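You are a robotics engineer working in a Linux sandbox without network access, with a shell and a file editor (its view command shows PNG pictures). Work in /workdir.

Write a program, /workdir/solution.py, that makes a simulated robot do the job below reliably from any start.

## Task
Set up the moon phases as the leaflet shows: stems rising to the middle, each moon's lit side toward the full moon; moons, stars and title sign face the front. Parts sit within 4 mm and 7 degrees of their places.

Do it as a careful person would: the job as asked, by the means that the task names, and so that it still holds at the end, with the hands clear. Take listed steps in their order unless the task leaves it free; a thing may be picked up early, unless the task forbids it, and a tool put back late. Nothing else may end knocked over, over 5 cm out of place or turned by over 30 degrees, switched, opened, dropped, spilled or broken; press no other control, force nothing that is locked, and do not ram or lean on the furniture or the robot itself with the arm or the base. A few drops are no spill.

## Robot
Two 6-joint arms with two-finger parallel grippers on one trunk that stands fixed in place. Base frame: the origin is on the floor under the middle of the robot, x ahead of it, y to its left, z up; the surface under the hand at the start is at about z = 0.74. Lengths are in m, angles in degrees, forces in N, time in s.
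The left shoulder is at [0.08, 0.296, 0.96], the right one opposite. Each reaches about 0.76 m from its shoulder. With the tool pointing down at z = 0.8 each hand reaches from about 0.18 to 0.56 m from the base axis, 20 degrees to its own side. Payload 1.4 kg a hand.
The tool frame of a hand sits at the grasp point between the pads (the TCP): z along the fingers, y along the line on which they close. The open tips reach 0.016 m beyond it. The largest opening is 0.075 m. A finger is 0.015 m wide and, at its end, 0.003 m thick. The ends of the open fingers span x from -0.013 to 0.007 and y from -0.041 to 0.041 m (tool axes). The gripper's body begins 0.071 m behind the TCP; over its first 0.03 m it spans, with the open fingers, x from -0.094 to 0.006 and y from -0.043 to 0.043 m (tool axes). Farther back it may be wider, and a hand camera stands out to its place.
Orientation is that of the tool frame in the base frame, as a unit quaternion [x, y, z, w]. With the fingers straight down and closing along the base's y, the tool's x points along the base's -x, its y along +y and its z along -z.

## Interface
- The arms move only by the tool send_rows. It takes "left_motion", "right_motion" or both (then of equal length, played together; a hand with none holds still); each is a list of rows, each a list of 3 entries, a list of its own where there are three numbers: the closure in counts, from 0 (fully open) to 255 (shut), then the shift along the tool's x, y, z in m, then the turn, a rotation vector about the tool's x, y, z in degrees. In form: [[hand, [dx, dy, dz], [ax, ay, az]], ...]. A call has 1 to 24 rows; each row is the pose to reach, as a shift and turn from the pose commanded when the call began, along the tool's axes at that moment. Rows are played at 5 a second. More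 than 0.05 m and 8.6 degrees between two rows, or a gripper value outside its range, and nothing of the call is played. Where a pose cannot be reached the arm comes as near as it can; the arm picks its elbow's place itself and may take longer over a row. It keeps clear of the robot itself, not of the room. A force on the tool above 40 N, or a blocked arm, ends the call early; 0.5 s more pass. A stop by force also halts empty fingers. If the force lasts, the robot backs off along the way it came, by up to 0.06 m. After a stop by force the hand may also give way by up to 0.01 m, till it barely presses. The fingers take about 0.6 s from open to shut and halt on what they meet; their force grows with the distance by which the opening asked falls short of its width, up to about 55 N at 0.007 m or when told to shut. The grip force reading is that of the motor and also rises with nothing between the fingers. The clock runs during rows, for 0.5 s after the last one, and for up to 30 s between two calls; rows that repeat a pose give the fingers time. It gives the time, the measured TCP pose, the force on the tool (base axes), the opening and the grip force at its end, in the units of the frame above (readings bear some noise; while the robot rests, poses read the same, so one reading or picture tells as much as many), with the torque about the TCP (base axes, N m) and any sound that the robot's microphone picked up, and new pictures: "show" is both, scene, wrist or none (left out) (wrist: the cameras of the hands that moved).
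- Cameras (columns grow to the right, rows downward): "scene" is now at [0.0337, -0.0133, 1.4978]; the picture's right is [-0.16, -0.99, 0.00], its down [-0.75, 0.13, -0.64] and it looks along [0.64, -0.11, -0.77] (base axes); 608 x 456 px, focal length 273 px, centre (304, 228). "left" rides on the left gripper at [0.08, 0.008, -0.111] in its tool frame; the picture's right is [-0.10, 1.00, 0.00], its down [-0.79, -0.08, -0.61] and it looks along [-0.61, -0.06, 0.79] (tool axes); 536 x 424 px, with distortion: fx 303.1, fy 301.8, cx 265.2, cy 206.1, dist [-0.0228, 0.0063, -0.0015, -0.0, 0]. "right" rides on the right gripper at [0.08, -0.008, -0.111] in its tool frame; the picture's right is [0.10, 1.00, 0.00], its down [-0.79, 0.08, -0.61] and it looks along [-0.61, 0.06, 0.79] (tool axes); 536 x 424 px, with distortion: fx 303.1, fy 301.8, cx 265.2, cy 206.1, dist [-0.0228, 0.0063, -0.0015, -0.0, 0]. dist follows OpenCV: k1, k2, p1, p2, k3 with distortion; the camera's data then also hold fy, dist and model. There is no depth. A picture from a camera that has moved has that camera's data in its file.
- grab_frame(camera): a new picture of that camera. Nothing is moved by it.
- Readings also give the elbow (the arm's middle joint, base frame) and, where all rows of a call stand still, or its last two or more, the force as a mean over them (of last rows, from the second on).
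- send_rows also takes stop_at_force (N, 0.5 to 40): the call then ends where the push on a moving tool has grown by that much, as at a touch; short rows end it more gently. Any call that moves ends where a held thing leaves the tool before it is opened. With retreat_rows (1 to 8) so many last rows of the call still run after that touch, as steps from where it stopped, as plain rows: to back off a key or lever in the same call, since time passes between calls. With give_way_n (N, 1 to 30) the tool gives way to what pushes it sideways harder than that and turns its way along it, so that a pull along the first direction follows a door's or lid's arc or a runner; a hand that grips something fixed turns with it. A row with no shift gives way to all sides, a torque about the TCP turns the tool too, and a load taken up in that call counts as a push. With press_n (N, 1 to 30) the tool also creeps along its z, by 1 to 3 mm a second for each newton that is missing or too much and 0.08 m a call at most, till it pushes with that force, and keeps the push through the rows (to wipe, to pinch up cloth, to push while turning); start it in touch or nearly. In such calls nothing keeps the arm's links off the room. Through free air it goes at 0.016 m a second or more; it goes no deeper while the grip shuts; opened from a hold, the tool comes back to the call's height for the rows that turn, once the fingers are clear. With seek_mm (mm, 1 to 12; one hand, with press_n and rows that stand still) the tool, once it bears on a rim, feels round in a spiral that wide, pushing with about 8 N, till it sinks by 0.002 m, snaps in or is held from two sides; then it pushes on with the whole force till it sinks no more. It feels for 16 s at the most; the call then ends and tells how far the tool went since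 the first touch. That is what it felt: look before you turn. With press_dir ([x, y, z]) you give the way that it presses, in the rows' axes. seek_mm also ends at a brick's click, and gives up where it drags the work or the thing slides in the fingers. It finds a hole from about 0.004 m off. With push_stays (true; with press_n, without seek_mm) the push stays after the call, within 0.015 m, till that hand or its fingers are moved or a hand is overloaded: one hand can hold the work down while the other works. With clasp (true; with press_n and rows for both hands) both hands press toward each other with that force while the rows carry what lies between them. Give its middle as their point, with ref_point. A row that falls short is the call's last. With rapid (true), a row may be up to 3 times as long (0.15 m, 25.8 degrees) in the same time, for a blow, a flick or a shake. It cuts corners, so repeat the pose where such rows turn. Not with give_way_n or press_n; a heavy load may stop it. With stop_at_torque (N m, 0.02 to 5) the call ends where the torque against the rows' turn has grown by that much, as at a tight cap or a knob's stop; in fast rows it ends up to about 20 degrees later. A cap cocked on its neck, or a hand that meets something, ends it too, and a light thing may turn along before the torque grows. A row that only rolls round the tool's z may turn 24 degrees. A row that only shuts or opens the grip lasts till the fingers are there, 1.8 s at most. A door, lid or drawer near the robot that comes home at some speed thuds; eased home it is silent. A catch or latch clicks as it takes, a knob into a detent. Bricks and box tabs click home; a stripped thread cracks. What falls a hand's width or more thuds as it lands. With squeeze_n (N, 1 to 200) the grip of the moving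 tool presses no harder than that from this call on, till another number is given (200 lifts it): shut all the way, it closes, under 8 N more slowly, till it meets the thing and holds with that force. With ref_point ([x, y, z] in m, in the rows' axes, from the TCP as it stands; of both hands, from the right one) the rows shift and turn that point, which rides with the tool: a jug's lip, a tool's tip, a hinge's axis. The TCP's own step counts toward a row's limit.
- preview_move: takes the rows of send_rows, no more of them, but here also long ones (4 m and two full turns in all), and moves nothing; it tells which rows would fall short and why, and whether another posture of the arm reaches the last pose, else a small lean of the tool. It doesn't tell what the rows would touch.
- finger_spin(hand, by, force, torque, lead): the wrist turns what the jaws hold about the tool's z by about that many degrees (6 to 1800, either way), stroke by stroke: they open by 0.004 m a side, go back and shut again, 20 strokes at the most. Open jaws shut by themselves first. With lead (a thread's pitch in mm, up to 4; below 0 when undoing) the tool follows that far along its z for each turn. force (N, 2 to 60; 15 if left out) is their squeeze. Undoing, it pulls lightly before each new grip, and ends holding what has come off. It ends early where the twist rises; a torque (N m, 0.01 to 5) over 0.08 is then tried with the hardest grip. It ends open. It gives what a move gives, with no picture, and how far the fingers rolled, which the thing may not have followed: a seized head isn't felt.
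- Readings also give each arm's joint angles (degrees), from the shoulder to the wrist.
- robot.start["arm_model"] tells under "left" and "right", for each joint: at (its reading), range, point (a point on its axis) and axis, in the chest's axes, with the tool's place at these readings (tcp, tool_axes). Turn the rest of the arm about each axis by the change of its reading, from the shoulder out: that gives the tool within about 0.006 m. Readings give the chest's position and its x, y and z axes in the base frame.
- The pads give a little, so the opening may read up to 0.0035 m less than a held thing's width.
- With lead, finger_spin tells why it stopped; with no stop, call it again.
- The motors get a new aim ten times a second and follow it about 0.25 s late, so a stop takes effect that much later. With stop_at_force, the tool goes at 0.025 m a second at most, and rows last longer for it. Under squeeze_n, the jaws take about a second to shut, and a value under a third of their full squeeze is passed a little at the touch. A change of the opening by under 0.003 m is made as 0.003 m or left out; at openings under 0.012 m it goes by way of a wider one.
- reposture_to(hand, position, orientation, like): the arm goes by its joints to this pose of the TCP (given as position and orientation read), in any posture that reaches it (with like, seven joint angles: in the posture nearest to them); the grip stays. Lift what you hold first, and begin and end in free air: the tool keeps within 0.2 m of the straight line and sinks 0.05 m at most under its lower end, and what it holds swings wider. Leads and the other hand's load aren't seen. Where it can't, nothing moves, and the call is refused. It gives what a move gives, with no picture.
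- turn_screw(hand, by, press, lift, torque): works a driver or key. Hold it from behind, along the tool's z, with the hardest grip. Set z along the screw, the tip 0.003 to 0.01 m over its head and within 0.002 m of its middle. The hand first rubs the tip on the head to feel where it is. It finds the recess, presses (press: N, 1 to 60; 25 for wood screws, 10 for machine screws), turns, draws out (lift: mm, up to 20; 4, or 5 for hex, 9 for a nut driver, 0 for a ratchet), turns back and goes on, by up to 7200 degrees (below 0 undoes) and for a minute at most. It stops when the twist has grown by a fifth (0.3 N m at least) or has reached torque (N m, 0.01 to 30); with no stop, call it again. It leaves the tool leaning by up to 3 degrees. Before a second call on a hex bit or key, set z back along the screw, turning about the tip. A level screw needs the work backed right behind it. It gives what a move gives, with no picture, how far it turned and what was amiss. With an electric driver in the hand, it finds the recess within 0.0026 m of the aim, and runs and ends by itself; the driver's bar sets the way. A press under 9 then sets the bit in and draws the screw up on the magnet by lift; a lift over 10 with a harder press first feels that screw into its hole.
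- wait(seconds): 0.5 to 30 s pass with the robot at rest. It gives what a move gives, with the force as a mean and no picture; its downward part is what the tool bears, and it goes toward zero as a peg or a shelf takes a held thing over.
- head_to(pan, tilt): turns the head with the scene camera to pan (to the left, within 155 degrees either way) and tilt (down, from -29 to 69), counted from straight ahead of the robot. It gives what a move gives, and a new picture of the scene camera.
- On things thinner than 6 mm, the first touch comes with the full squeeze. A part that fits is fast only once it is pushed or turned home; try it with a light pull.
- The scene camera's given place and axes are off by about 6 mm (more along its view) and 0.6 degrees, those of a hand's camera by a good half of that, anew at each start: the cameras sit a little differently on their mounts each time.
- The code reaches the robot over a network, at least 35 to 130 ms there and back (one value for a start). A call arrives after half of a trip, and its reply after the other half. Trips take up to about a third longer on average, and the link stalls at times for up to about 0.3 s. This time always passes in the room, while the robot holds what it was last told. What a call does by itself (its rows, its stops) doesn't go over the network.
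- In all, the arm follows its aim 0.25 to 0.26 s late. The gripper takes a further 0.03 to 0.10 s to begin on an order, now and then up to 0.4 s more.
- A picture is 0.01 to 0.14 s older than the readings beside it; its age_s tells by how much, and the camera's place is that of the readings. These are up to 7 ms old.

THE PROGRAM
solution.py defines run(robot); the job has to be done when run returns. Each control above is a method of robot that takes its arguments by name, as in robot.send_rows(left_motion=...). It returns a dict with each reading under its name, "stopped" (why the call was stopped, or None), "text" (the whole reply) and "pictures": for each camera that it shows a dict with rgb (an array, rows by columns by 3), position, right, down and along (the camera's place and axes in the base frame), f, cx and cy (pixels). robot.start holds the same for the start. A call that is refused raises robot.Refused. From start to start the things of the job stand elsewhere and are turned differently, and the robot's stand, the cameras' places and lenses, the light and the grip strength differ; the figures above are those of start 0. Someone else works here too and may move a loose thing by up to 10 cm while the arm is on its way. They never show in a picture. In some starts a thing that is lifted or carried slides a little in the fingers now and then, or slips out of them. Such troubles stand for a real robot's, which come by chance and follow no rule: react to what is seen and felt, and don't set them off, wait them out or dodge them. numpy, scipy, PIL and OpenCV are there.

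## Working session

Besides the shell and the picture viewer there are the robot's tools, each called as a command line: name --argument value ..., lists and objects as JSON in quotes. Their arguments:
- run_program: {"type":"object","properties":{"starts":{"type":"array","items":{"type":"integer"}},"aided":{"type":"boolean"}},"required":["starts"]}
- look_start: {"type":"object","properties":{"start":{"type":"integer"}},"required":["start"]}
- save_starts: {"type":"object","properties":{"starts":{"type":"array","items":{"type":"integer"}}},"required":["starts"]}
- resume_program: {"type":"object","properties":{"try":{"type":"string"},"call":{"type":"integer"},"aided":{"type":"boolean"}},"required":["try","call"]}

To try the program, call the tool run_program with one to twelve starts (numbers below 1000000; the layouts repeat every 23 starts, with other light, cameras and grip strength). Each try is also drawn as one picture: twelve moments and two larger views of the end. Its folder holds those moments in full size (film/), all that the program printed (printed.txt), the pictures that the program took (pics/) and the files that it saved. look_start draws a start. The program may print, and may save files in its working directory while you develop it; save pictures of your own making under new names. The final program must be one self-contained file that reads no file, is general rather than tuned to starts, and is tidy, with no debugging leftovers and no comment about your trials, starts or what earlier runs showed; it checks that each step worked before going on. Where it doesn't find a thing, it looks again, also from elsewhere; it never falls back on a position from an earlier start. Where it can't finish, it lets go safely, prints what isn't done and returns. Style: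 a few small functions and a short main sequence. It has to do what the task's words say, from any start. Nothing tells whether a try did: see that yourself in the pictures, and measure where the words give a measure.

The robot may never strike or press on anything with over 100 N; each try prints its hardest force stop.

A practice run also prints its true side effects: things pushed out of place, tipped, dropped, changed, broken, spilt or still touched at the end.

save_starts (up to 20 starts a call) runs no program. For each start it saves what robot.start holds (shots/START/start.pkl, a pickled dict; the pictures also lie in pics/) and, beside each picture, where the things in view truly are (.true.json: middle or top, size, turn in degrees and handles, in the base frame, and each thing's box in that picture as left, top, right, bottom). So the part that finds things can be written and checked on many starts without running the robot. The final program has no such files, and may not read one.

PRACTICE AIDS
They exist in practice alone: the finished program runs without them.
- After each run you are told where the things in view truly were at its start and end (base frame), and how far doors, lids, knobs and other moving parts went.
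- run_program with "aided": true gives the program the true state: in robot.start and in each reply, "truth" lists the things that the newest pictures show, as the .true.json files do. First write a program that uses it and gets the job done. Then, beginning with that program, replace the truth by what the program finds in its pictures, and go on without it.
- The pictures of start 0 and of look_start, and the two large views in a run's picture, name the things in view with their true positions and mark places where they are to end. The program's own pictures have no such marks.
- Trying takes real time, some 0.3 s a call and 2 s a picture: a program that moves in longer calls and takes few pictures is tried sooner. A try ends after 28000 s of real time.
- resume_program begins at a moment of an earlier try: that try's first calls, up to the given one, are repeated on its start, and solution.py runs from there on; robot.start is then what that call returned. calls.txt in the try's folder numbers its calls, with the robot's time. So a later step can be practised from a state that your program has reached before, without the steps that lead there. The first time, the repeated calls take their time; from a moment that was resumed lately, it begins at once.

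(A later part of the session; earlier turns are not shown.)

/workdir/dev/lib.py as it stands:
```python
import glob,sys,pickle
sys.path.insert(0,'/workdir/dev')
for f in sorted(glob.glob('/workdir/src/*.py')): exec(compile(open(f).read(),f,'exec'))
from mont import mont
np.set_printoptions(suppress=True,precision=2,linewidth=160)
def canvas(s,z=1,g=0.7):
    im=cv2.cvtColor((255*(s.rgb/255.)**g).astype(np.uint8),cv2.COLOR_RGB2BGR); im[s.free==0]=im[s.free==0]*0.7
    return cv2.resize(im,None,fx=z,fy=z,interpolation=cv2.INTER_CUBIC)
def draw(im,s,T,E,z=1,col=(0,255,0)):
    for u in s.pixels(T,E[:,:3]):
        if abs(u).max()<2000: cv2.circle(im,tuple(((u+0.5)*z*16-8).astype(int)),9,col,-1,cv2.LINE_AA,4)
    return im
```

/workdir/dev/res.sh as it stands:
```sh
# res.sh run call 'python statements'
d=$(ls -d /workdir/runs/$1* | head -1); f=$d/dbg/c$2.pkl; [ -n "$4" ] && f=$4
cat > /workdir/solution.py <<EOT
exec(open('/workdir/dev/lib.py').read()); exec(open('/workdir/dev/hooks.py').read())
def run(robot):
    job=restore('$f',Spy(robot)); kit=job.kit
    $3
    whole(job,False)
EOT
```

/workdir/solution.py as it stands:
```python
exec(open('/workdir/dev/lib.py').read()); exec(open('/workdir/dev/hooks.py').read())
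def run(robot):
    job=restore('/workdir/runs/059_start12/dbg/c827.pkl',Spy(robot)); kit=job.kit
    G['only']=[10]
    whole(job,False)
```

resume_program --try "059_start12" --call 827

```text
start 12: the program ran to its end; ended at 1722 s after 371 calls; force stops 0; side effects: none; picture: runs/063_start12/film.png
truly, at the start (base frame, m): slate stand middle [0.565, -0.044, 0.753], turned 89.0 degrees; shortest stem middle [0.361, -0.404, 0.769], turned 100.0 degrees; crescent moon middle [0.329, 0.261, 0.783], turned -87.0 degrees; short stem middle [0.415, -0.338, 0.78], turned 100.0 degrees; half moon middle [0.446, 0.322, 0.783], turned 93.0 degrees; tall stem middle [0.499, -0.435, 0.791], turned 100.0 degrees; gibbous moon middle [0.265, 0.328, 0.783], turned -87.0 degrees; tallest stem middle [0.489, -0.381, 0.802], turned 100.0 degrees; full moon middle [0.385, 0.334, 0.783], turned -87.0 degrees; tall stem middle [0.435, -0.447, 0.791], turned 100.0 degrees; gibbous moon middle [0.389, 0.254, 0.783], turned 93.0 degrees; short stem middle [0.479, -0.327, 0.78], turned 100.0 degrees; half moon middle [0.269, 0.248, 0.783], turned 93.0 degrees; shortest stem middle [0.351, -0.35, 0.769], turned 100.0 degrees; crescent moon middle [0.325, 0.341, 0.783], turned -87.0 degrees; star pin middle [0.371, -0.458, 0.772], turned -80.0 degrees
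truly, at the end (base frame, m): slate stand middle [0.434, -0.033, 0.753], turned -79.0 degrees; shortest stem middle [0.473, -0.179, 0.773], turned 141.0 degrees; crescent moon middle [0.328, 0.261, 0.783], turned -87.0 degrees; short stem middle [0.464, -0.13, 0.784], turned -34.0 degrees; half moon middle [0.466, -0.133, 0.837], turned -81.0 degrees; tall stem middle [0.434, 0.017, 0.795], turned 152.0 degrees; gibbous moon middle [0.453, -0.079, 0.859], turned 102.0 degrees; tallest stem middle [0.445, -0.033, 0.806], turned 141.0 degrees; full moon middle [0.448, -0.037, 0.881], turned 100.0 degrees; tall stem middle [0.453, -0.08, 0.795], turned 130.0 degrees; gibbous moon middle [0.434, 0.017, 0.858], turned -77.0 degrees; short stem middle [0.424, 0.067, 0.784], turned 142.0 degrees; half moon middle [0.269, 0.248, 0.783], turned 93.0 degrees; crescent moon middle [0.324, 0.341, 0.783], turned -87.0 degrees; star pin middle [0.37, -0.457, 0.772], turned -80.0 degrees; star pin middle [0.425, -0.392, 0.772], turned -80.0 degrees
[16/41] SETBACK the half moon is not where it was
[62/181] SETBACK the half moon is not where it was
```

```bash
cd /workdir && grep -v "stand q\|block q\|merits\| hand \[\| sink" runs/063_start12/dbg/log.txt | sed 's/np.float64//g; s/array//g; s/  */ /g' | cut -c1-120 | head -80
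```

```text
PART 0 10 half moon
 new spot [582.5 -15. 752. ] 66.08623
 new spot [457.5 -7.5 752. ] 30.876057
 new spot [637.5 -40. 752. ] 25.283497
 found half moon 0.3339554088879697 [644.6 -42.11 752.43] 109.40757736557197 spot [582.5 -15. 752. ]
 flat 0.1467413330078125
 found half moon 0.4408750843602319 [423.42 -12.05 750.88] 106.57308805157399 spot [448.51 6.5 760. ]
 flat 0.2517662472195096
 found half moon 0.7241379310344828 [448.27 -21.49 909.41] 72.69483938353807 spot [448.51 6.5 910.68]
 flat 0.3715186280719304
 at rest [448.27 -21.49 909.41] 72.69483938353807
retrieve half moon right False [-0. 4.24 41.24] [ 0.44 0.24 -0.86]
 [16] r loose 0.34 3 [ 4. 2.1 3.3 1.3 -0.8 1.6]
SETBACK the half moon is not where it was
PART 48 10 half moon
 new spot [585. -17.5 752. ] 67.52926
 new spot [457.5 -10. 752. ] 31.183208
 new spot [ 642.5 -112.5 752. ] 25.514603
 found half moon 0.3433365976614226 [627.99 -65.28 768.49] 75.84252864322117 spot [585. -17.5 752. ]
 flat 0.17925830841064452
 found half moon 0.37077279704599214 [455.92 323.36 790.91] 10.151806376127094 spot [448.27 -21.49 760. ]
 found half moon 0.32559028217885994 [489.06 29.11 936.99] 85.45550126843698 spot [448.27 -21.49 910.68]
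 flat 0.341241739092082
 found half moon 0.4238434255001545 [424.77 -18.78 747.72] 125.40118603793353 spot [457.5 -10. 752. ]
 flat 0.2732118088959761
 found half moon 0.32234378627963833 [ 640.96 -119.1 752.82] 86.5806343154037 spot [ 642.5 -112.5 752. ]
 flat 0.21071949538651047
 found half moon 0.41488466894993553 [628.48 46.14 802.6 ] 139.94941197571092 spot [585. -17.5 752. ]
 flat 0.3522236157977392
 found half moon 0.3598312183926925 [425.1 -48.08 753.58] 73.29884247830914 spot [448.27 -21.49 760. ]
 flat 0.2986184340256911
 found half moon 0.4524500443030614 [476.67 45.01 941.83] 98.1240372554104 spot [448.27 -21.49 910.68]
 flat 0.6115277556755282
 found half moon 0.6152059973739996 [425.54 -56.83 782.31] 49.07055626564344 spot [457.5 -10. 752. ]
 flat 0.1994060476620992
 found half moon 0.42784454910451397 [ 658.83 -109.82 736.45] 72.89705736561908 spot [ 642.5 -112.5 752. ]
 flat 0.16255267047527555
 at rest [429.68 -62.75 795.46] 49.07055626564344
retrieve half moon right True [-7.79 4.5 6. ] [ 0.66 0.04 -0.75]
 tight way right -0.004 clear 0.001 at 3.0 arms 0.434 title sign in travel
 [60] r loose 0.40 3 [12.5 -2.7 -3.8 -2.4 1.2 0.4]
 [61] r loose 0.31 [ 0.3 0.4 0. -0.1 0. -0. ]
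 [62] r loose 0.25 [ 0.2 0.4 -0.2 -0. 0. -0. ]
 opening 0.0
SETBACK the half moon is not where it was
PART 190 10 half moon
 new spot [395. -42.5 752. ] 62.812702
 new spot [452.5 -60. 752. ] 34.0914
 new spot [ 642.5 -115. 752. ] 25.143833
 found half moon 0.8029739776951673 [411.84 -42.09 771.71] 92.18925057164302 spot [395. -42.5 752. ]
 flat 0.7798507462686567
 at rest [411.3 -42.36 772.86] 90.03310995710218
retrieve half moon right True [ 1.35 -7.68 10.5 ] [-0.49 -0.17 -0.85]
 tight way right -0.003 clear 0.002 at 3.0 arms 0.357 full moon in travel
 [70] r loose 0.61 3 [ 0.5 -0.4 -0.3 -1.7 -1.5 0.8]
 [71] r loose 0.69 [ 1.1 0. -0.3 0. -0.2 -0. ]
 [72] r loose 0.75 [-0.1 -0.5 -0.3 -0. 0.2 0. ]
 opening 0.0132
hand over [0.39 0. 1.06] 0 [-0. 4.24 41.24] 0.044 45.000000000000014
 [75] l loose 0.69 3 [ 4. 8.6 -6.8 6.3 0.3 2.6]
 [76] l loose 0.63 [-0.1 -0.3 -0. 0. 0. -0. ]
 [77] l loose 0.68 [ 0.3 -0.5 0.1 0.1 0.1 -0. ]
 opening 0.0432
 place -110
 [80] l align [-5.5 -3.6 11.6 -0.5 -0.2 0.1]
 [82] l align [ 4.4 -1.3 6.5 -0.2 -0.4 0.3]
 [84] l align [-0.4 0.1 1.1 -0.1 -0. -0.8]
 [86] l align [-0.4 -0.9 12.2 0.1 -0.4 -0.9]
 [88] l align [ 1. 0.4 -1.2 0.7 0.3 -0.1]
 [90] l align [-0.4 -0.2 0.5 -0.4 -0.1 -0.2]
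 [92] l align [ 0.2 -0.2 10.6 -0.8 -0.6 0. ]
 [94] l align [-0.2 0.2 0.2 -0.9 0.4 -0. ]
 [96] l align [-1. 0.4 10.4 -1. 0.2 0.3]
 [98] l align [-0. 0.4 -1.5 -0.5 0.4 0. ]
 [100] l seated [ 2.3 -0.4 -9.2 -1. 0.4 0.3]
 [102] l stands [ -0.1 1.7 0.2 -4.1 -3. -105.7]
 twist half moon right 0.009 tilt 40 [-0. 0. 0.06] 105.74446995531696 105.74446995531696 0.5392133869284408
 [104] r grasp [ 0. 0. 26.6 0.2 0.5 2.1]
 [105] r grasp [ 0.1 0.4 0. -0.1 -0.4 0.8]
 opening 0.0089
```

```bash
cd /workdir && grep -n "^PART" runs/059_start22/dbg/log.txt | sed -n '16,22p'; bash dev/res.sh 059_start22 1072 "G['only']=[14,15]"
```

```text
755:PART 915 13 crescent moon
814:PART 971 14 star
874:PART 1047 15 star
886:PART 1072 15 star
902:PART 1112 15 star
918:PART 1154 15 star
934:PART 1194 15 star
```

resume_program --try "059_start22" --call 1072

```text
start 22: the program ran to its end; ended at 2308 s after 432 calls; force stops 0; side effects: none; picture: runs/064_start22/film.png
truly, at the start (base frame, m): slate stand middle [0.508, 0.054, 0.753], turned -84.0 degrees; shortest stem middle [0.404, -0.282, 0.769], turned 99.0 degrees; crescent moon middle [0.526, 0.338, 0.783], turned -82.0 degrees; short stem middle [0.459, -0.217, 0.78], turned 99.0 degrees; tall stem middle [0.541, -0.315, 0.791], turned 99.0 degrees; gibbous moon middle [0.448, 0.391, 0.783], turned 174.0 degrees; tallest stem middle [0.532, -0.261, 0.802], turned 99.0 degrees; tall stem middle [0.477, -0.326, 0.791], turned 99.0 degrees; gibbous moon middle [0.587, 0.336, 0.783], turned 98.0 degrees; short stem middle [0.524, -0.207, 0.78], turned 99.0 degrees; half moon middle [0.468, 0.32, 0.783], turned 98.0 degrees; shortest stem middle [0.395, -0.227, 0.769], turned 99.0 degrees; crescent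 moon middle [0.515, 0.417, 0.783], turned -82.0 degrees; star pin middle [0.413, -0.336, 0.772], turned -81.0 degrees; star pin middle [0.468, -0.271, 0.772], turned -81.0 degrees; title sign middle [0.349, 0.028, 0.76], turned -87.0 degrees
truly, at the end (base frame, m): slate stand middle [0.434, 0.059, 0.753], turned -73.0 degrees; shortest stem middle [0.488, -0.081, 0.773], turned 102.0 degrees; short stem middle [0.473, -0.033, 0.784], turned 123.0 degrees; full moon middle [0.443, 0.062, 0.88], turned -73.0 degrees; tall stem middle [0.458, 0.016, 0.795], turned 168.0 degrees; gibbous moon middle [0.456, 0.019, 0.859], turned 107.0 degrees; half moon middle [0.473, -0.032, 0.837], turned 106.0 degrees; crescent moon middle [0.487, -0.079, 0.815], turned 106.0 degrees; star pin middle [0.501, -0.124, 0.776], turned -73.0 degrees; title sign middle [0.349, 0.028, 0.76], turned -87.0 degrees; stem rack middle [0.47, -0.272, 0.749], turned -81.0 degrees; slotted block middle [0.349, 0.028, 0.747], turned -87.0 degrees; leaflet middle [0.741, 0.035, 0.873], turned -74.0 degrees
[22/59] SETBACK the star is not where it was
[36/104] SETBACK the star is not where it was
[95/268] SETBACK the star is not where it was
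[100/305] SETBACK the star is not where it was
```

```bash
cd /workdir && grep -v " q 0\|merits\| hand \[\| sink\|new spot\| align" runs/064_start22/dbg/log.txt | sed 's/np.float64//g; s/array//g; s/  */ /g' | cut -c1-120 | head -80
```

```text
PART 0 15 star
 found star 0.6758949652429105 [ 513.14 -285.87 756. ] 91.14576628788782 spot [ 525. -295. 752.]
 flat 0.6344938936745724
 found star 0.3335193913777669 [ 361.24 -258.04 754.33] 71.13471281007054 spot [ 400.5 -271.53 760. ]
 flat 0.12973570883125438
 found star 0.35668764323452334 [ 401.71 -343.34 789.79] 6.960545261551355 spot [ 410. -352.5 752. ]
 found star 0.798651102969521 [ 511.58 -285.47 760.47] 90.25859789693158 spot [ 467.5 -277.5 752. ]
 flat 0.7605666105078641
 at rest [ 510.65 -285.43 761.93] 89.97788614464247
drag star right [ 512.15 -285.43 780.93] [-50. 86.6 0. ] [-0. 0. -1.]
 [20] r loose 0.61 3 [ -4.4 -10.5 -4.3 1.2 0.5 0.2]
 [21] r loose 0.58 [ 0.5 0.3 0.1 0.1 -0. -0. ]
 [22] r loose 0.64 [ 0.1 0.6 -0. 0.1 -0.2 0. ]
 [22] r dragged [ 28.3 74.3 -10.4 1.8 -4.3 0. ]
SETBACK the star is not where it was
PART 66 15 star
 found star 0.6611665106185561 [ 486.17 -218.7 756.71] 93.64252069704327 spot [ 505. -230. 752.]
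 flat 0.6039781618357902
 found star 0.7679416408786526 [ 484.53 -219.62 759.88] 89.76165178045161 spot [ 470.65 -216.15 760. ]
 flat 0.7623947222615771
 at rest [ 483.53 -219.78 761.91] 90.00806293073607
drag star right [ 485.03 -219.78 780.91] [-86.6 50. 0. ] [-0. 0. -1.]
 [34] r loose 0.65 3 [ 2.8 2. 0.6 -0.1 0. -0.8]
 [35] r loose 0.80 [0. 0.5 1.2 0.1 0. 0. ]
 [36] r loose 0.74 [-0.1 0.2 0.3 0. -0.1 0. ]
 [36] r dragged [88.3 47.8 13.9 0.4 0.8 -0.2]
SETBACK the star is not where it was
PART 111 15 star
 found star 0.48104850725195875 [ 459.16 -194.84 751.31] 138.69848789575664 spot [ 455. -190. 752.]
 flat 0.3256010898323946
 found star 0.47441910860831277 [ 454.89 -194.85 751.77] 112.14470681908148 spot [ 414.25 -179.78 760. ]
 flat 0.3962269514034956
 found star 0.3779513707579702 [ 401.12 -342.45 790.28] 6.987324601555242 spot [ 410. -352.5 752. ]
 found star 0.2561984381847153 [ 494.92 -655.31 810.07] 136.30649551193233 spot [ 452.5 -697.5 752. ]
 flat 0.09514509815167874
 found star 0.49488720945328 [ 455.03 -204.53 766.59] 74.72376874747039 spot [ 455. -190. 752.]
 flat 0.305449126353815
 found star 0.41389614562187765 [ 458.51 -151.71 740.99] 69.44515026077391 spot [ 414.25 -179.78 760. ]
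 flat 0.3693789661233195
 found star 0.3686982734265339 [ 425.76 -357.42 739.35] 97.17241587236998 spot [ 410. -352.5 752. ]
 flat 0.30450563523375873
 found star 0.3818782369295756 [ 447.89 -692.5 762.48] 36.44604988454634 spot [ 452.5 -697.5 752. ]
 flat 0.20684614934419332
 found star 0.5592115844436658 [ 459.16 -195.64 749.55] 109.69367349254955 spot [ 455. -190. 752.]
 flat 0.3621663130246676
 found star 0.5453991714215103 [ 452.11 -193.64 761.75] 111.12712176588896 spot [ 414.25 -179.78 760. ]
 flat 0.47336906378739235
 [77] r stem rack q 1.00 [ 0. 3.4 0.4 -0.2 0.4 -0.2]
 found star 0.3617369424989367 [ 404.01 -342.68 787.1 ] 5.87027075700857 spot [ 410. -352.5 752. ]
 found star 0.31035078010883277 [ 391.21 -650.49 757.4 ] 37.76021168865614 spot [ 452.5 -697.5 752. ]
 flat 0.25429321419108997
 at rest [ 456.24 -193.28 757.18] 109.69367349254955
retrieve star left True [ -0. -10.39 14. ] [-0.76 -0.05 -0.65]
 [88] l loose 0.41 3 [-1.9 0.3 4.2 -2.6 0.7 -0.3]
 [89] l loose 0.41 [ 0.1 -0.3 -0.2 0.1 0.1 0. ]
 [90] l loose 0.40 [-0.4 -0.2 -0.3 0.1 0.2 -0. ]
 opening 0.0067
hand over [0.34 0. 1. ] 0 [-0. 4.24 49.24] 0.03 45.000000000000014
 [93] r loose 0.53 3 [-9.1 -0.9 4.2 -4. 3.2 0.6]
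 [94] r loose 0.48 [-0.2 0.2 -0.3 -0. -0.1 -0. ]
 [95] r loose 0.41 [-0.1 0.1 0.1 -0. 0.1 -0. ]
 opening 0.0078
SETBACK the star is not where it was
PART 283 15 star
hand over [0.34 0. 1. ] 0 [-0. 4.24 49.24] 0.03 45.000000000000014
 [98] r loose 0.36 3 [-2.1 -6.5 -6.8 -1. -3. -0.4]
 [99] r loose 0.36 [ 0.3 0.2 -0.2 -0. 0.2 0. ]
 [100] r loose 0.32 [-0.1 0.2 -0.5 -0. 0. -0. ]
 opening 0.0081
SETBACK the star is not where it was
PART 327 15 star
 found star 0.5295848408971338 [ 273.38 -134.51 754.71] 9.114868616780278 spot [ 275. -137.5 752. ]
 flat 0.3060813248157501
 found star 0.7477731254297957 [ 275.57 -133.64 748.24] 74.38769493584014 spot [ 262.68 -126.67 760. ]
 flat 0.387887757059206
 at rest [ 273.25 -135.53 754.56] 74.38769493584014
retrieve star left True [10.23 -1.8 14. ] [-0.25 0.11 -0.96]
 [111] l loose 0.71 2 [-4.5 -1.5 -2.6 -0.8 -0.7 -1.8]
 [112] l loose 0.59 [-0.2 -1.4 0.3 0.1 0. -0.1]
 [113] l loose 0.58 [ 0.5 0.2 -0. -0.1 0. -0.1]
```

```bash
cd /workdir && python dev/build.py && cp solution.py dev/final_v2.py && cp dev/sol_whole.py solution.py && cat solution.py
```

```text
unused in edges {'low'}
undefined set() unused names set()
unused attrs set()
2181 lines; longest 143
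exec(open('/workdir/dev/lib.py').read()); exec(open('/workdir/dev/hooks.py').read())
def run(robot):
    G['job']=Job(Spy(robot)); whole(G['job'])
```

run_program --starts '[231,232,234,236,238,240]' --aided true

```text
start 231: the program ran to its end; ended at 1424 s after 1071 calls; force stops 0; side effects: none; picture: runs/065_start231/film.png
truly, at the start (base frame, m): slate stand middle [0.524, 0.004, 0.753], turned -106.0 degrees; shortest stem middle [0.377, -0.344, 0.769], turned 106.0 degrees; crescent moon middle [0.504, 0.309, 0.783], turned -81.0 degrees; short stem middle [0.424, -0.273, 0.78], turned 106.0 degrees; half moon middle [0.613, 0.382, 0.783], turned 99.0 degrees; tall stem middle [0.517, -0.361, 0.791], turned 106.0 degrees; gibbous moon middle [0.433, 0.368, 0.783], turned -81.0 degrees; tallest stem middle [0.502, -0.308, 0.802], turned 106.0 degrees; full moon middle [0.552, 0.387, 0.783], turned -81.0 degrees; tall stem middle [0.455, -0.379, 0.791], turned 106.0 degrees; gibbous moon middle [0.565, 0.309, 0.783], turned 99.0 degrees; short stem middle [0.486, -0.255, 0.78], turned 106.0 degrees; half moon middle [0.446, 0.289, 0.783], turned 99.0 degrees; shortest stem middle [0.361, -0.292, 0.769], turned 106.0 degrees; crescent moon middle [0.491, 0.388, 0.783], turned -81.0 degrees; star pin middle [0.392, -0.397, 0.772], turned -74.0 degrees
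truly, at the end (base frame, m): slate stand middle [0.425, 0.009, 0.753], turned -80.0 degrees; shortest stem middle [0.46, -0.137, 0.773], turned 107.0 degrees; crescent moon middle [0.409, 0.157, 0.815], turned -79.0 degrees; short stem middle [0.451, -0.088, 0.784], turned 125.0 degrees; half moon middle [0.418, 0.107, 0.837], turned -81.0 degrees; tall stem middle [0.426, 0.059, 0.795], turned 149.0 degrees; gibbous moon middle [0.426, 0.059, 0.858], turned -81.0 degrees; tallest stem middle [0.434, 0.01, 0.806], turned 150.0 degrees; full moon middle [0.435, 0.01, 0.88], turned -81.0 degrees; tall stem middle [0.443, -0.039, 0.795], turned 86.0 degrees; gibbous moon middle [0.442, -0.037, 0.859], turned 100.0 degrees; short stem middle [0.418, 0.109, 0.784], turned 105.0 degrees; half moon middle [0.451, -0.087, 0.837], turned 100.0 degrees; shortest stem middle [0.409, 0.158, 0.773], turned 144.0 degrees; crescent moon middle [0.459, -0.135, 0.815], turned 98.0 degrees; star pin middle [0.467, -0.182, 0.776], turned 99.0 degrees
[316/1069] CHECK ['gibbous moon 2.1mm yaw 0 tilt 3', 'half moon 1.4mm yaw 0 tilt 3', 'half moon 2.3mm yaw -1 tilt 3', 'cr

start 232: the program ran to its end; ended at 1429 s after 1061 calls; force stops 0; side effects: none; picture: runs/065_start232/film.png
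truly, at the start (base frame, m): slate stand middle [0.472, -0.044, 0.753], turned -90.0 degrees; shortest stem middle [0.377, -0.386, 0.769], turned 95.0 degrees; crescent moon middle [0.409, 0.252, 0.783], turned -98.0 degrees; short stem middle [0.436, -0.326, 0.78], turned 95.0 degrees; half moon middle [0.535, 0.29, 0.783], turned 82.0 degrees; tall stem middle [0.511, -0.429, 0.791], turned 95.0 degrees; gibbous moon middle [0.359, 0.329, 0.783], turned -98.0 degrees; tallest stem middle [0.506, -0.374, 0.802], turned 95.0 degrees; full moon middle [0.478, 0.313, 0.783], turned -98.0 degrees; tall stem middle [0.446, -0.435, 0.791], turned 95.0 degrees; gibbous moon middle [0.467, 0.234, 0.783], turned 82.0 degrees; short stem middle [0.501, -0.32, 0.78], turned 95.0 degrees; half moon middle [0.348, 0.25, 0.783], turned 82.0 degrees; shortest stem middle [0.372, -0.332, 0.769], turned 95.0 degrees; crescent moon middle [0.42, 0.331, 0.783], turned -98.0 degrees; star pin middle [0.382, -0.441, 0.772], turned -85.0 degrees
truly, at the end (base frame, m): slate stand middle [0.43, -0.046, 0.753], turned -78.0 degrees; shortest stem middle [0.471, -0.19, 0.773], turned 118.0 degrees; crescent moon middle [0.407, 0.1, 0.815], turned -76.0 degrees; short stem middle [0.461, -0.141, 0.784], turned 113.0 degrees; half moon middle [0.418, 0.052, 0.837], turned -76.0 degrees; gibbous moon middle [0.429, 0.003, 0.859], turned -77.0 degrees; tallest stem middle [0.439, -0.044, 0.806], turned 134.0 degrees; full moon middle [0.439, -0.044, 0.88], turned 102.0 degrees; tall stem middle [0.45, -0.093, 0.795], turned 137.0 degrees; gibbous moon middle [0.45, -0.093, 0.858], turned 102.0 degrees; half moon middle [0.46, -0.14, 0.837], turned 101.0 degrees; shortest stem middle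 [0.407, 0.102, 0.773], turned 103.0 degrees; crescent moon middle [0.471, -0.19, 0.815], turned 100.0 degrees; star pin middle [0.481, -0.235, 0.776], turned -79.0 degrees; star pin middle [0.398, 0.146, 0.776], turned -77.0 degrees; title sign middle [0.408, -0.051, 0.772], turned -78.0 degrees
[319/1059] CHECK ['gibbous moon 2.0mm yaw 1 tilt 3', 'half moon 1.8mm yaw -1 tilt 4', 'half moon 2.1mm yaw 2 tilt 4', 'cr

start 234: the program ran to its end; ended at 1949 s after 1369 calls; force stops 0; side effects: none; picture: runs/065_start234/film.png
truly, at the start (base frame, m): slate stand middle [0.475, 0.069, 0.753], turned -88.0 degrees; crescent moon middle [0.465, 0.357, 0.783], turned 143.0 degrees; half moon middle [0.587, 0.442, 0.783], turned 98.0 degrees; tall stem middle [0.614, -0.311, 0.791], turned 85.0 degrees; gibbous moon middle [0.406, 0.433, 0.783], turned -82.0 degrees; tallest stem middle [0.618, -0.256, 0.802], turned 85.0 degrees; full moon middle [0.525, 0.449, 0.783], turned -82.0 degrees; tall stem middle [0.549, -0.305, 0.791], turned 85.0 degrees; gibbous moon middle [0.536, 0.37, 0.783], turned 98.0 degrees; short stem middle [0.623, -0.201, 0.78], turned 85.0 degrees; half moon middle [0.417, 0.354, 0.783], turned 98.0 degrees; shortest stem middle [0.494, -0.19, 0.769], turned 85.0 degrees; crescent moon middle [0.449, 0.424, 0.783], turned -83.0 degrees; star pin middle [0.484, -0.299, 0.772], turned -95.0 degrees; star pin middle [0.554, -0.25, 0.772], turned -95.0 degrees; title sign middle [0.374, -0.109, 0.76], turned -121.0 degrees
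truly, at the end (base frame, m): slate stand middle [0.416, 0.065, 0.753], turned -67.0 degrees; shortest stem middle [0.485, -0.068, 0.773], turned 95.0 degrees; crescent moon middle [0.484, -0.067, 0.815], turned 114.0 degrees; half moon middle [0.464, -0.021, 0.837], turned 113.0 degrees; tall stem middle [0.406, 0.115, 0.795], turned 134.0 degrees; gibbous moon middle [0.406, 0.115, 0.858], turned -65.0 degrees; tallest stem middle [0.425, 0.07, 0.806], turned 123.0 degrees; full moon middle [0.425, 0.069, 0.88], turned -67.0 degrees; gibbous moon middle [0.445, 0.023, 0.858], turned 113.0 degrees; short stem middle [0.386, 0.161, 0.784], turned 123.0 degrees; half moon middle [0.387, 0.16, 0.837], turned -66.0 degrees; shortest stem middle [0.367, 0.207, 0.773], turned 111.0 degrees; crescent moon middle [0.367, 0.205, 0.815], turned -66.0 degrees; star pin middle [0.503, -0.11, 0.776], turned -67.0 degrees; star pin middle [0.349, 0.249, 0.776], turned 114.0 degrees; title sign middle [0.396, 0.057, 0.772], turned -67.0 degrees
[99/339] SETBACK the 50 mm stem is not where it was
[348/1091] SETBACK (unseen in align)
[422/1367] CHECK ['half moon 2.2mm yaw 0 tilt 3', 'half moon 1.3mm yaw 1 tilt 4', 'crescent moon 2.2mm yaw 1 tilt 3', 'cr

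start 236: the program ran to its end; ended at 1379 s after 1028 calls; force stops 0; side effects: none; picture: runs/065_start236/film.png
truly, at the start (base frame, m): slate stand middle [0.514, 0.025, 0.753], turned -99.0 degrees; shortest stem middle [0.428, -0.346, 0.769], turned 100.0 degrees; crescent moon middle [0.43, 0.324, 0.783], turned -93.0 degrees; short stem middle [0.482, -0.28, 0.78], turned 100.0 degrees; half moon middle [0.552, 0.374, 0.783], turned 87.0 degrees; tall stem middle [0.566, -0.377, 0.791], turned 100.0 degrees; gibbous moon middle [0.373, 0.397, 0.783], turned -93.0 degrees; tallest stem middle [0.556, -0.323, 0.802], turned 100.0 degrees; full moon middle [0.493, 0.391, 0.783], turned -93.0 degrees; tall stem middle [0.502, -0.388, 0.791], turned 100.0 degrees; gibbous moon middle [0.489, 0.311, 0.783], turned 87.0 degrees; short stem middle [0.546, -0.269, 0.78], turned 100.0 degrees; half moon middle [0.369, 0.317, 0.783], turned 87.0 degrees; shortest stem middle [0.419, -0.292, 0.769], turned 100.0 degrees; crescent moon middle [0.433, 0.404, 0.783], turned -93.0 degrees; star pin middle [0.438, -0.4, 0.772], turned -80.0 degrees
truly, at the end (base frame, m): slate stand middle [0.413, 0.009, 0.753], turned -81.0 degrees; shortest stem middle [0.445, -0.138, 0.773], turned 112.0 degrees; crescent moon middle [0.445, -0.137, 0.815], turned 99.0 degrees; short stem middle [0.438, -0.088, 0.784], turned -173.0 degrees; half moon middle [0.407, 0.107, 0.837], turned -80.0 degrees; gibbous moon middle [0.415, 0.06, 0.858], turned -81.0 degrees; tallest stem middle [0.423, 0.01, 0.806], turned 139.0 degrees; full moon middle [0.422, 0.01, 0.88], turned -81.0 degrees; gibbous moon middle [0.43, -0.039, 0.858], turned 99.0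 degrees; short stem middle [0.407, 0.109, 0.784], turned 95.0 degrees; half moon middle [0.438, -0.087, 0.837], turned 98.0 degrees; shortest stem middle [0.4, 0.158, 0.773], turned 157.0 degrees; crescent moon middle [0.4, 0.156, 0.815], turned -82.0 degrees; star pin middle [0.453, -0.182, 0.776], turned 99.0 degrees; star pin middle [0.393, 0.203, 0.776], turned 99.0 degrees; title sign middle [0.391, 0.005, 0.772], turned -81.0 degrees
[316/1026] CHECK ['half moon 1.3mm yaw -1 tilt 4', 'half moon 2.3mm yaw 1 tilt 4', 'crescent moon 2.8mm yaw -1 tilt 4', '

start 238: the program ran to its end; ended at 1366 s after 982 calls; force stops 2, the hardest at 40 N; side effects: none; picture: runs/065_start238/film.png
truly, at the start (base frame, m): slate stand middle [0.276, -0.151, 0.753], turned 86.0 degrees; shortest stem middle [0.527, -0.365, 0.769], turned 72.0 degrees; crescent moon middle [0.362, 0.266, 0.783], turned -103.0 degrees; short stem middle [0.606, -0.333, 0.78], turned 72.0 degrees; half moon middle [0.491, 0.293, 0.783], turned 77.0 degrees; tall stem middle [0.634, -0.458, 0.791], turned 72.0 degrees; gibbous moon middle [0.319, 0.347, 0.783], turned -103.0 degrees; tallest stem middle [0.651, -0.405, 0.802], turned 72.0 degrees; full moon middle [0.436, 0.321, 0.783], turned -103.0 degrees; tall stem middle [0.572, -0.438, 0.791], turned 72.0 degrees; gibbous moon middle [0.418, 0.243, 0.783], turned 77.0 degrees; short stem middle [0.668, -0.353, 0.78], turned 72.0 degrees; half moon middle [0.301, 0.269, 0.783], turned 77.0 degrees; shortest stem middle [0.544, -0.313, 0.769], turned 72.0 degrees; crescent moon middle [0.38, 0.344, 0.783], turned -103.0 degrees; star pin middle [0.511, -0.418, 0.772], turned -108.0 degrees
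truly, at the end (base frame, m): slate stand middle [0.346, -0.036, 0.753], turned -89.0 degrees; crescent moon middle [0.358, -0.184, 0.815], turned 91.0 degrees; half moon middle [0.355, 0.062, 0.837], turned -89.0 degrees; tall stem middle [0.356, 0.014, 0.795], turned 91.0 degrees; gibbous moon middle [0.357, -0.086, 0.858], turned 91.0 degrees; tallest stem middle [0.356, -0.036, 0.806], turned 120.0 degrees; full moon middle [0.356, -0.036, 0.88], turned -89.0 degrees; tall stem middle [0.357, -0.086, 0.795], turned 120.0 degrees; gibbous moon middle [0.356, 0.013, 0.858], turned -89.0 degrees; half moon middle [0.358, -0.135, 0.837], turned 91.0 degrees; crescent moon middle [0.354, 0.112, 0.815], turned -89.0 degrees; star pin middle [0.359, -0.231, 0.776], turned -90.0 degrees; star pin middle [0.354, 0.159, 0.776], turned -87.0 degrees; title sign middle [0.324, -0.037, 0.772], turned -89.0 degrees; moon rack middle [0.397, 0.292, 0.752], turned -102.0 degrees; slotted block middle [0.429, -0.19, 0.747], turned -79.0 degrees
[11/47] SETBACK right arm: stopped in row 5 (right hand): the force on the tool passed its limit at 40 N (the readings
[287/980] CHECK ['half moon 0.8mm yaw 0 tilt 3', 'half moon 2.3mm yaw 0 tilt 4', 'crescent moon 1.9mm yaw 0 tilt 4', 'cr

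start 240: the program ran to its end; ended at 1376 s after 1018 calls; force stops 0; side effects: none; picture: runs/065_start240/film.png
truly, at the start (base frame, m): slate stand middle [0.492, -0.054, 0.753], turned -95.0 degrees; shortest stem middle [0.39, -0.434, 0.769], turned 111.0 degrees; crescent moon middle [0.476, 0.25, 0.783], turned -75.0 degrees; short stem middle [0.431, -0.359, 0.78], turned 111.0 degrees; half moon middle [0.578, 0.334, 0.783], turned 105.0 degrees; tall stem middle [0.531, -0.438, 0.791], turned 111.0 degrees; gibbous moon middle [0.4, 0.303, 0.783], turned -75.0 degrees; tallest stem middle [0.511, -0.387, 0.802], turned 111.0 degrees; full moon middle [0.516, 0.333, 0.783], turned -75.0 degrees; tall stem middle [0.471, -0.462, 0.791], turned 111.0 degrees; gibbous moon middle [0.536, 0.256, 0.783], turned 105.0 degrees; short stem middle [0.491, -0.336, 0.78], turned 111.0 degrees; half moon middle [0.416, 0.245, 0.783], turned 100.0 degrees; shortest stem middle [0.37, -0.383, 0.769], turned 111.0 degrees; crescent moon middle [0.455, 0.328, 0.783], turned -75.0 degrees; star pin middle [0.41, -0.485, 0.772], turned -69.0 degrees
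truly, at the end (base frame, m): slate stand middle [0.421, 0.002, 0.753], turned -71.0 degrees; shortest stem middle [0.48, -0.136, 0.773], turned 169.0 degrees; crescent moon middle [0.479, -0.135, 0.815], turned 108.0 degrees; short stem middle [0.463, -0.089, 0.784], turned 132.0 degrees; half moon middle [0.397, 0.098, 0.837], turned -70.0 degrees; gibbous moon middle [0.413, 0.052, 0.858], turned -70.0 degrees; full moon middle [0.43, 0.005, 0.88], turned -71.0 degrees; gibbous moon middle [0.446, -0.04, 0.859], turned 110.0 degrees; short stem middle [0.397, 0.099, 0.784], turned 96.0 degrees; half moon middle [0.462, -0.088, 0.837], turned 110.0 degrees; shortest stem middle [0.38, 0.146, 0.773], turned 150.0 degrees; crescent moon middle [0.38, 0.145, 0.815], turned -70.0 degrees; star pin middle [0.495, -0.179, 0.776], turned -72.0 degrees; star pin middle [0.365, 0.189, 0.776], turned -70.0 degrees; title sign middle [0.4, -0.006, 0.772], turned -71.0 degrees; stem rack middle [0.451, -0.409, 0.749], turned -69.0 degrees
truly, parts that move: lounge door latch bolt slides from 0 (shut) to 12 (open) mm: -0 at the start, -0 to -0 on the way, -0 at the end
[326/1016] CHECK ['gibbous moon 2.1mm yaw 1 tilt 3', 'half moon 1.6mm yaw 1 tilt 3', 'half moon 2.0mm yaw 1 tilt 4', 'cre
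```

```bash
cd /workdir && for r in runs/065_start*; do echo "$r: $(grep CHECK $r/dbg/log.txt | sed 's/ moon//g; s/yaw //g; s/tilt /t/g' | cut -c1-260)"; grep "tight way" $r/dbg/log.txt | cut -c1-110; done; echo; sed -n 1,40p runs/065_start238/dbg/log.txt | sed 's/  */ /g' | cut -c1-330
```

```text
runs/065_start231: CHECK ['gibbous 2.1mm 0 t3', 'half 1.4mm 0 t3', 'half 2.3mm -1 t3', 'crescent 2.7mm -2 t5', 'crescent 1.5mm 1 t3', 'star 390.4mm -1 t0', 'title sign unseen']
   tight way left -0.002 clear 0.015 at 0.9 arms 0.039 fix in travel
   tight way left -0.007 clear 0.013 at 1.5 arms 0.390 fix in travel
runs/065_start232: CHECK ['gibbous 2.0mm 1 t3', 'half 1.8mm -1 t4', 'half 2.1mm 2 t4', 'crescent 3.2mm 2 t4', 'star 390.5mm -1 t0', 'title sign unseen']
   tight way left -0.003 clear 0.020 at 2.8 arms 0.041 hand in travel
runs/065_start234: CHECK ['half 2.2mm 0 t3', 'half 1.3mm 1 t4', 'crescent 2.2mm 1 t3', 'crescent 2.0mm 1 t4', 'title sign unseen']
   tight way right -0.003 clear 0.006 at 0.4 arms 0.087 fix in travel
   tight way left -0.005 clear 0.030 at 0.0 arms 0.038 fix in travel
runs/065_start236: CHECK ['half 1.3mm -1 t4', 'half 2.3mm 1 t4', 'crescent 2.8mm -1 t4', 'star 389.9mm 0 t0', 'title sign unseen']
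   tight way left -0.002 clear 0.002 at 0.0 arms 0.229 full moon in travel
runs/065_start238: CHECK ['half 0.8mm 0 t3', 'half 2.3mm 0 t4', 'crescent 1.9mm 0 t4', 'crescent 2.2mm 0 t4', 'star 390.2mm -1 t0', 'title sign unseen']
   tight way right -0.005 clear 0.000 at 0.0 arms 0.316 stand in travel
   tight way left -0.002 clear 0.025 at 1.7 arms 0.047 fix in travel
   tight way right -0.003 clear 0.007 at 0.6 arms 0.245 fix in travel
   tight way right -0.005 clear 0.026 at 1.6 arms 0.047 fix in travel
   tight way right -0.006 clear 0.022 at 1.0 arms 0.029 fix in travel
   tight way right -0.005 clear 0.016 at 1.9 arms 0.040 hand in travel
   tight way left -0.004 clear 0.010 at 2.8 arms 0.448 crescent moon in travel
   tight way right -0.006 clear 0.022 at 2.0 arms 0.458 star in travel
runs/065_start240: CHECK ['gibbous 2.1mm 1 t3', 'half 1.6mm 1 t3', 'half 2.0mm 1 t4', 'crescent 1.6mm -1 t3', 'crescent 2.6mm 1 t3', 'star 390.2mm -1 t0', 'title sign unseen']
   tight way left -0.005 clear -0.001 at 0.0 arms 0.115 full moon in travel

 [2] l moon rack q 0.87 [ 7.3 7.5 0.6 -1.1 -1.1 2.7]
 [4] r stem rack q 0.86 [ 1.4 5.7 -4.1 -0.2 3.7 -0.5]
 [5] l moon rack q 0.84 [-1.3 -1.7 -1.4 -0. -0.1 0.2]
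 [6] l moon rack q 0.78 [ 0.4 1. 1.1 0. -0.1 -0.4]
 [7] l moon rack q 0.86 [ 0.2 -0.1 0.1 0. -0.5 0.1]
route 41 202.77566350242137 [ 0.27 -0.15] 86.1197321353252 [ 0.33 -0.06] -88.8802678646748
 [8] r stand q 0.90 [ 7.4 0. -2.6 0.4 0.6 0.2]
 [9] r stand q 0.88 [-0.2 0.3 0.1 0. 0.1 -0.2]
 [9] r grasp [ 1.6 2.5 26.8 -0.5 0. 0.1]
 [10] r stand q 0.86 [-0.1 0.1 0.5 0.2 0.1 -0.1]
 [10] r grasp [-0.6 -0.5 1.3 -0.3 -0.2 0.2]
 opening 0.0638
 [11] r stand q 0.77 [ 0. -0.1 0. 0. 0.1 -0. ]
 [11] r in hand [-0.6 -0.1 1.3 -0.3 -0.1 0.2]
 slide [13.3 3.77 0.01] [0. 0. 0.]
 slide [-15.47 -10.4 4.21] [7.98 2.26 0. ]
 slide [14.56 -5.07 0.71] [-1.3 -3.97 2.53]
 slide [-2.92 7.77 0.44] [ 7.44 -7.02 2.96]
 slide [ 8.11 14.7 -1.85] [ 5.68 -2.36 3.22]
 slide [10.38 14.13 -2.07] [10.55 6.46 2.11]
 slide [12.8 11.87 -3.09] [16.78 14.94 0.87]
TEXT 44 stopped in row 5 (right hand): the force on the tool passed its limit at 40 N (the readings are from after the stop); the commanded pose is now the measured one
SETBACK right arm: stopped in row 5 (right hand): the force on the tool passed its limit at 40 N (the readings are from after the stop); the commanded pose is now the measured one
TEXT 51 stopped in row 5 (right hand): the force on the tool passed its limit at 40 N (the readings are from after the stop); the commanded pose is now the measured one
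 tight way right -0.005 clear 0.000 at 0.0 arms 0.316 stand in travel
route 29 102.08591920195326 [0.38 0.02] 23.391561532876864 [ 0.34 -0.04] -91.60843846712314
 [12] l stand q 0.88 [-0. 0.5 -3.4 0.3 -0.8 -0. ]
 [13] l stand q 0.83 [-0.7 -1.1 0.3 0. -0.2 0.2]
 [13] l grasp [ 1.2 1.2 27.1 -0.5 0.7 -0. ]
 [14] l stand q 0.81 [ 0.3 -0.5 0.5 0.1 -0. -0. ]
 [14] l grasp [-0.3 -0.5 0.1 0.3 0. -0. ]
 opening 0.064
 [15] l stand q 0.77 [-0.3 -0.1 -0.1 -0.1 -0. -0. ]
 [15] l in hand [-0.5 -0. 0.1 0.2 0. -0. ]
 slide [ 0.93 -1.01 0.02] [0. 0. 0.]
 slide [ 6.11 -10.03 0.88] [ 0.56 -0.61 0.01]
 slide [ 1.34 -2.43 -2.68] [ 4.22 -6.63 0.54]
 slide [-5.16 6.35 -0.36] [ 5.03 -8.09 -1.07]
 slide [-6.4 1.63 -2.47] [ 1.93 -4.28 -1.29]
 slide [-4.21 0.28 0.64] [-1.91 -3.3 -2.77]
```

```bash
cd /workdir && cat src/f_route.py; grep -n -B14 -A22 "SETBACK the 50" runs/065_start234/dbg/log.txt | grep -v "merits\| sink\|TRUE.* vs" | sed 's/  */ /g' | cut -c1-130
```

```text
# ---------------------------------------------------------------- a good place for the stand

def excess(value, limit, scale):
    return (np.maximum(value - limit, 0) / scale) ** 2


def stand_costs(kit, states):
    """For poses of the stand (x, y, yaw): the toll for passing through, and how awkward it is to work there."""
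    yaws = np.radians(states[:, 2:])
    spine = states[:, None, :2] + span(-0.195, 0.195, 0.015)[:, None] * np.c_[np.cos(yaws), np.sin(yaws)][:, None]
    free, low = np.ones((600, 600), np.uint8), np.array([-0.3, -0.75])
    for thing in kit.boards[1:] + [kit.leaflet] * kit.leaflet.known:
        points = put(thing.pose, thing.points)
        cells = (points[points[:, 2] < TABLE + 0.05, :2] - low) / CELL
        cv2.fillConvexPoly(free, cv2.convexHull(cells[:, ::-1].round().astype(np.int32)), 0)
    rows, columns = ((spine - low) / CELL).round().astype(int).transpose(2, 0, 1)
    room = cv2.distanceTransform(free, cv2.DIST_L2, 5)[rows, columns].min(1) * CELL - 0.032
    left, right = (norm(spine - [0.06, y], axis=2) for y in (0.3, -0.3))
    middle, nearest = np.minimum(left, right)[:, 13], spine[..., 0].min(1)
    toll = (1 + excess(-room, -0.035, 0.008) + 300 * (room < 0) + excess(middle, 0.49, 0.02)
            + excess(-states[:, 0], -0.3, 0.02) + excess(-nearest, -0.2, 0.01) + excess(abs(spine[..., 1]).max(1), 0.35, 0.01))
    own_end = np.maximum(left.min(1), right.min(1))
    awkward = (excess(right.max(1), 0.57, 0.04) + excess(left[:, 3:-3].max(1), 0.58, 0.04) + excess(own_end, 0.43, 0.03)
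               + excess(-nearest, -0.36, 0.03) + excess(abs(wrap(states[:, 2] + 85)), 5, 12) + excess(-room, -0.06, 0.025))
    return toll, awkward


def stand_route(kit):
    """The way on which the stand gets to where it faces the robot and both arms reach its holes.

    Gives the poses on the way and how much is gained by going there.
    """
    now, steps = np.r_[kit.stand.pose[:2, 3], yaw_of(kit.stand.pose)], np.array([0.015, 0.015, 5])
    axes = [np.arange(low + (value - low) % step, high, step)
            for value, step, low, high in zip(now, steps, (0.18, -0.33, -180), (0.69, 0.33, 180))]
    states, index = lattice(*axes), np.arange(np.prod([len(a) for a in axes])).reshape([len(a) for a in axes])
    toll, awkward = stand_costs(kit, states)
    moves = [move for move in itertools.product((-1, 0, 1), repeat=3) if move > (0, 0, 0)]
    sources, targets = np.tile(index.ravel(), len(moves)), np.concatenate([np.roll(index, m, (0, 1, 2)).ravel() for m in moves])
    change = states[targets] - states[sources]
    lengths = norm(np.c_[change[:, :2], wrap(change[:, 2]) / 400], axis=1) * (toll[sources] + toll[targets]) / 2
    graph = coo_matrix((np.where(norm(change[:, :2], axis=1) < 0.03, lengths, 99), (sources, targets)))
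    first = norm((states - now) / steps, axis=1).argmin()
    distance, previous = dijkstra(graph, False, first, True)
    route = [(distance + awkward).argmin()]
    while route[-1] != first:
        route.append(previous[route[-1]])
    return [upright(x, y, TABLE, yaw) for x, y, yaw in states[route[::-1]]], awkward[first] - awkward[route[0]]


STAND_GRIPS = [shift(x, 0, 0.007) @ turn("x", lean) @ hand(yaw, tilt) @ shift(z=-0.016)
               for x, lean, yaw, tilt in itertools.product((0, -0.03, 0.03), (0, -10, 10), (0, 180), (0, 10, 20, 30))]


def plan_slide(arms, route):
    """The arm and grip that take the stand farthest along its route, and how many poses that is."""
    stand = arms[0].kit.stand
    cloud, best = near(arms[0].kit.cloud(stand), route[0], 0.6), (0, None)
    for arm, grip in itertools.product(arms, STAND_GRIPS):
        easy = arm.ease(np.array(route) @ grip)
        first = min(arm.ease(np.array(way_in(route[0] @ grip))))
        if first > 3:
            count = np.argmin(np.r_[easy > np.minimum(3 + np.arange(len(route)), 8), False])
            count = next((k for k in range(count) if clearance(shift(z=0.01) @ route[k] @ grip, OPEN, cloud) < 0.008), count)
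            merit = (count * (1 - 4 * abs(grip[0, 3]) - abs(grip[2, 1]) - lean_of(grip @ turn("y", 180)) / 300)
                     * min(0.4 + first / 20, 1) / (1 + 3 * stand.misgiving(arm, grip)))
            if merit > best[0]:
                best = merit, (arm, grip, count)
    if best[1] is None:
        raise Setback("no grip moves the stand")
    return best[1]
285- [95] r stand q 0.81 [ 0.6 0.4 -0.5 -0.1 -0. -0.1]
286- [96] l stand q 0.87 [ 0.2 -0.4 -0.1 -0. 0.2 0.1]
288- [96] r hand [0.79 0.89 0.82] 24.0 [ 0. 0. 0. 0. -0. -0.]
290- [96] r seated [ 0.3 -0.4 -16.5 -0.2 -0.4 0.3]
291- [97] r stand q 0.82 [-0.8 0.4 0.8 0.1 0.2 0.2]
292- [98] l stand q 0.81 [-0.3 0.3 0.5 0.1 0. -0.1]
293- [98] r stands [ -0. 0.1 -0.4 -0.1 -0.1 120.3]
294-PART 330 5 50 mm stem
295-50 mm stem right 0.008 tilt 15 [-0. 0. 0.04] 90 1.295006162888165
296- [99] r stem rack q 0.75 [ 3.7 3.5 3.3 -0.9 -0.1 0.1]
297:SETBACK the 50 mm stem is not where it was
298-PART 346 5 50 mm stem
299- new spot [ 550. -697.5 752. ] 8.223344
300- new spot [ 475. -617.5 752. ] 5.106267
301- new spot [470. 585. 752.] 3.3586287
302- [100] r stem rack q 0.82 [ 0.7 1.1 -1. 0.1 -0.3 -0.2]
303- found 50 mm stem 0.4834059422312219 [ 491.78 -242.57 771.87] 8.746763113786717 spot [ 490.16 -241.55 769. ]
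304- [104] r stem rack q 0.00 [ 0. 0. 0. 0. -0. -0.]
305- found 50 mm stem 0.0 [ 592.67 -650.96 812. ] 114.39236513514473 spot [ 550. -697.5 752. ]
306- flat 0.0
307- [108] r stem rack q 0.83 [-0.1 0. -0. -0.1 0.1 -0.1]
308- found 50 mm stem 0.46405228758169936 [ 490.69 -242.83 773.33] 9.447658249290743 spot [ 491.23 -241.44 760. ]
309- [112] r stem rack q 0.00 [ 0. 0. 0. 0. -0. -0.]
310- found 50 mm stem 0.0 [ 502.34 -567.1 812. ] 142.29188199110857 spot [ 475. -617.5 752. ]
311- flat 0.0
312- [116] l moon rack q 0.85 [ 2.1 -1.7 -0.9 0.5 0.6 0.1]
313- found 50 mm stem 0.047330685690337534 [503.2 646.35 810.35] 64.4209428380086 spot [470. 585. 752.]
314- flat 0.029503786096385883
315- [120] r stem rack q 0.81 [-0.8 0.3 -0.3 0. -0.2 0.1]
316- found 50 mm stem 0.43779727212743824 [ 490.33 -242.62 777.61] 4.4130730764422115 spot [ 490.16 -241.55 769. ]
317- [124] r stem rack q 0.89 [ 0.5 2.7 -0.8 -0.4 0.4 -0.1]
318- found 50 mm stem 0.0 [ 605.09 -703.55 810.55] 57.12960017835454 spot [ 550. -697.5 752. ]
319- flat 0.0
```

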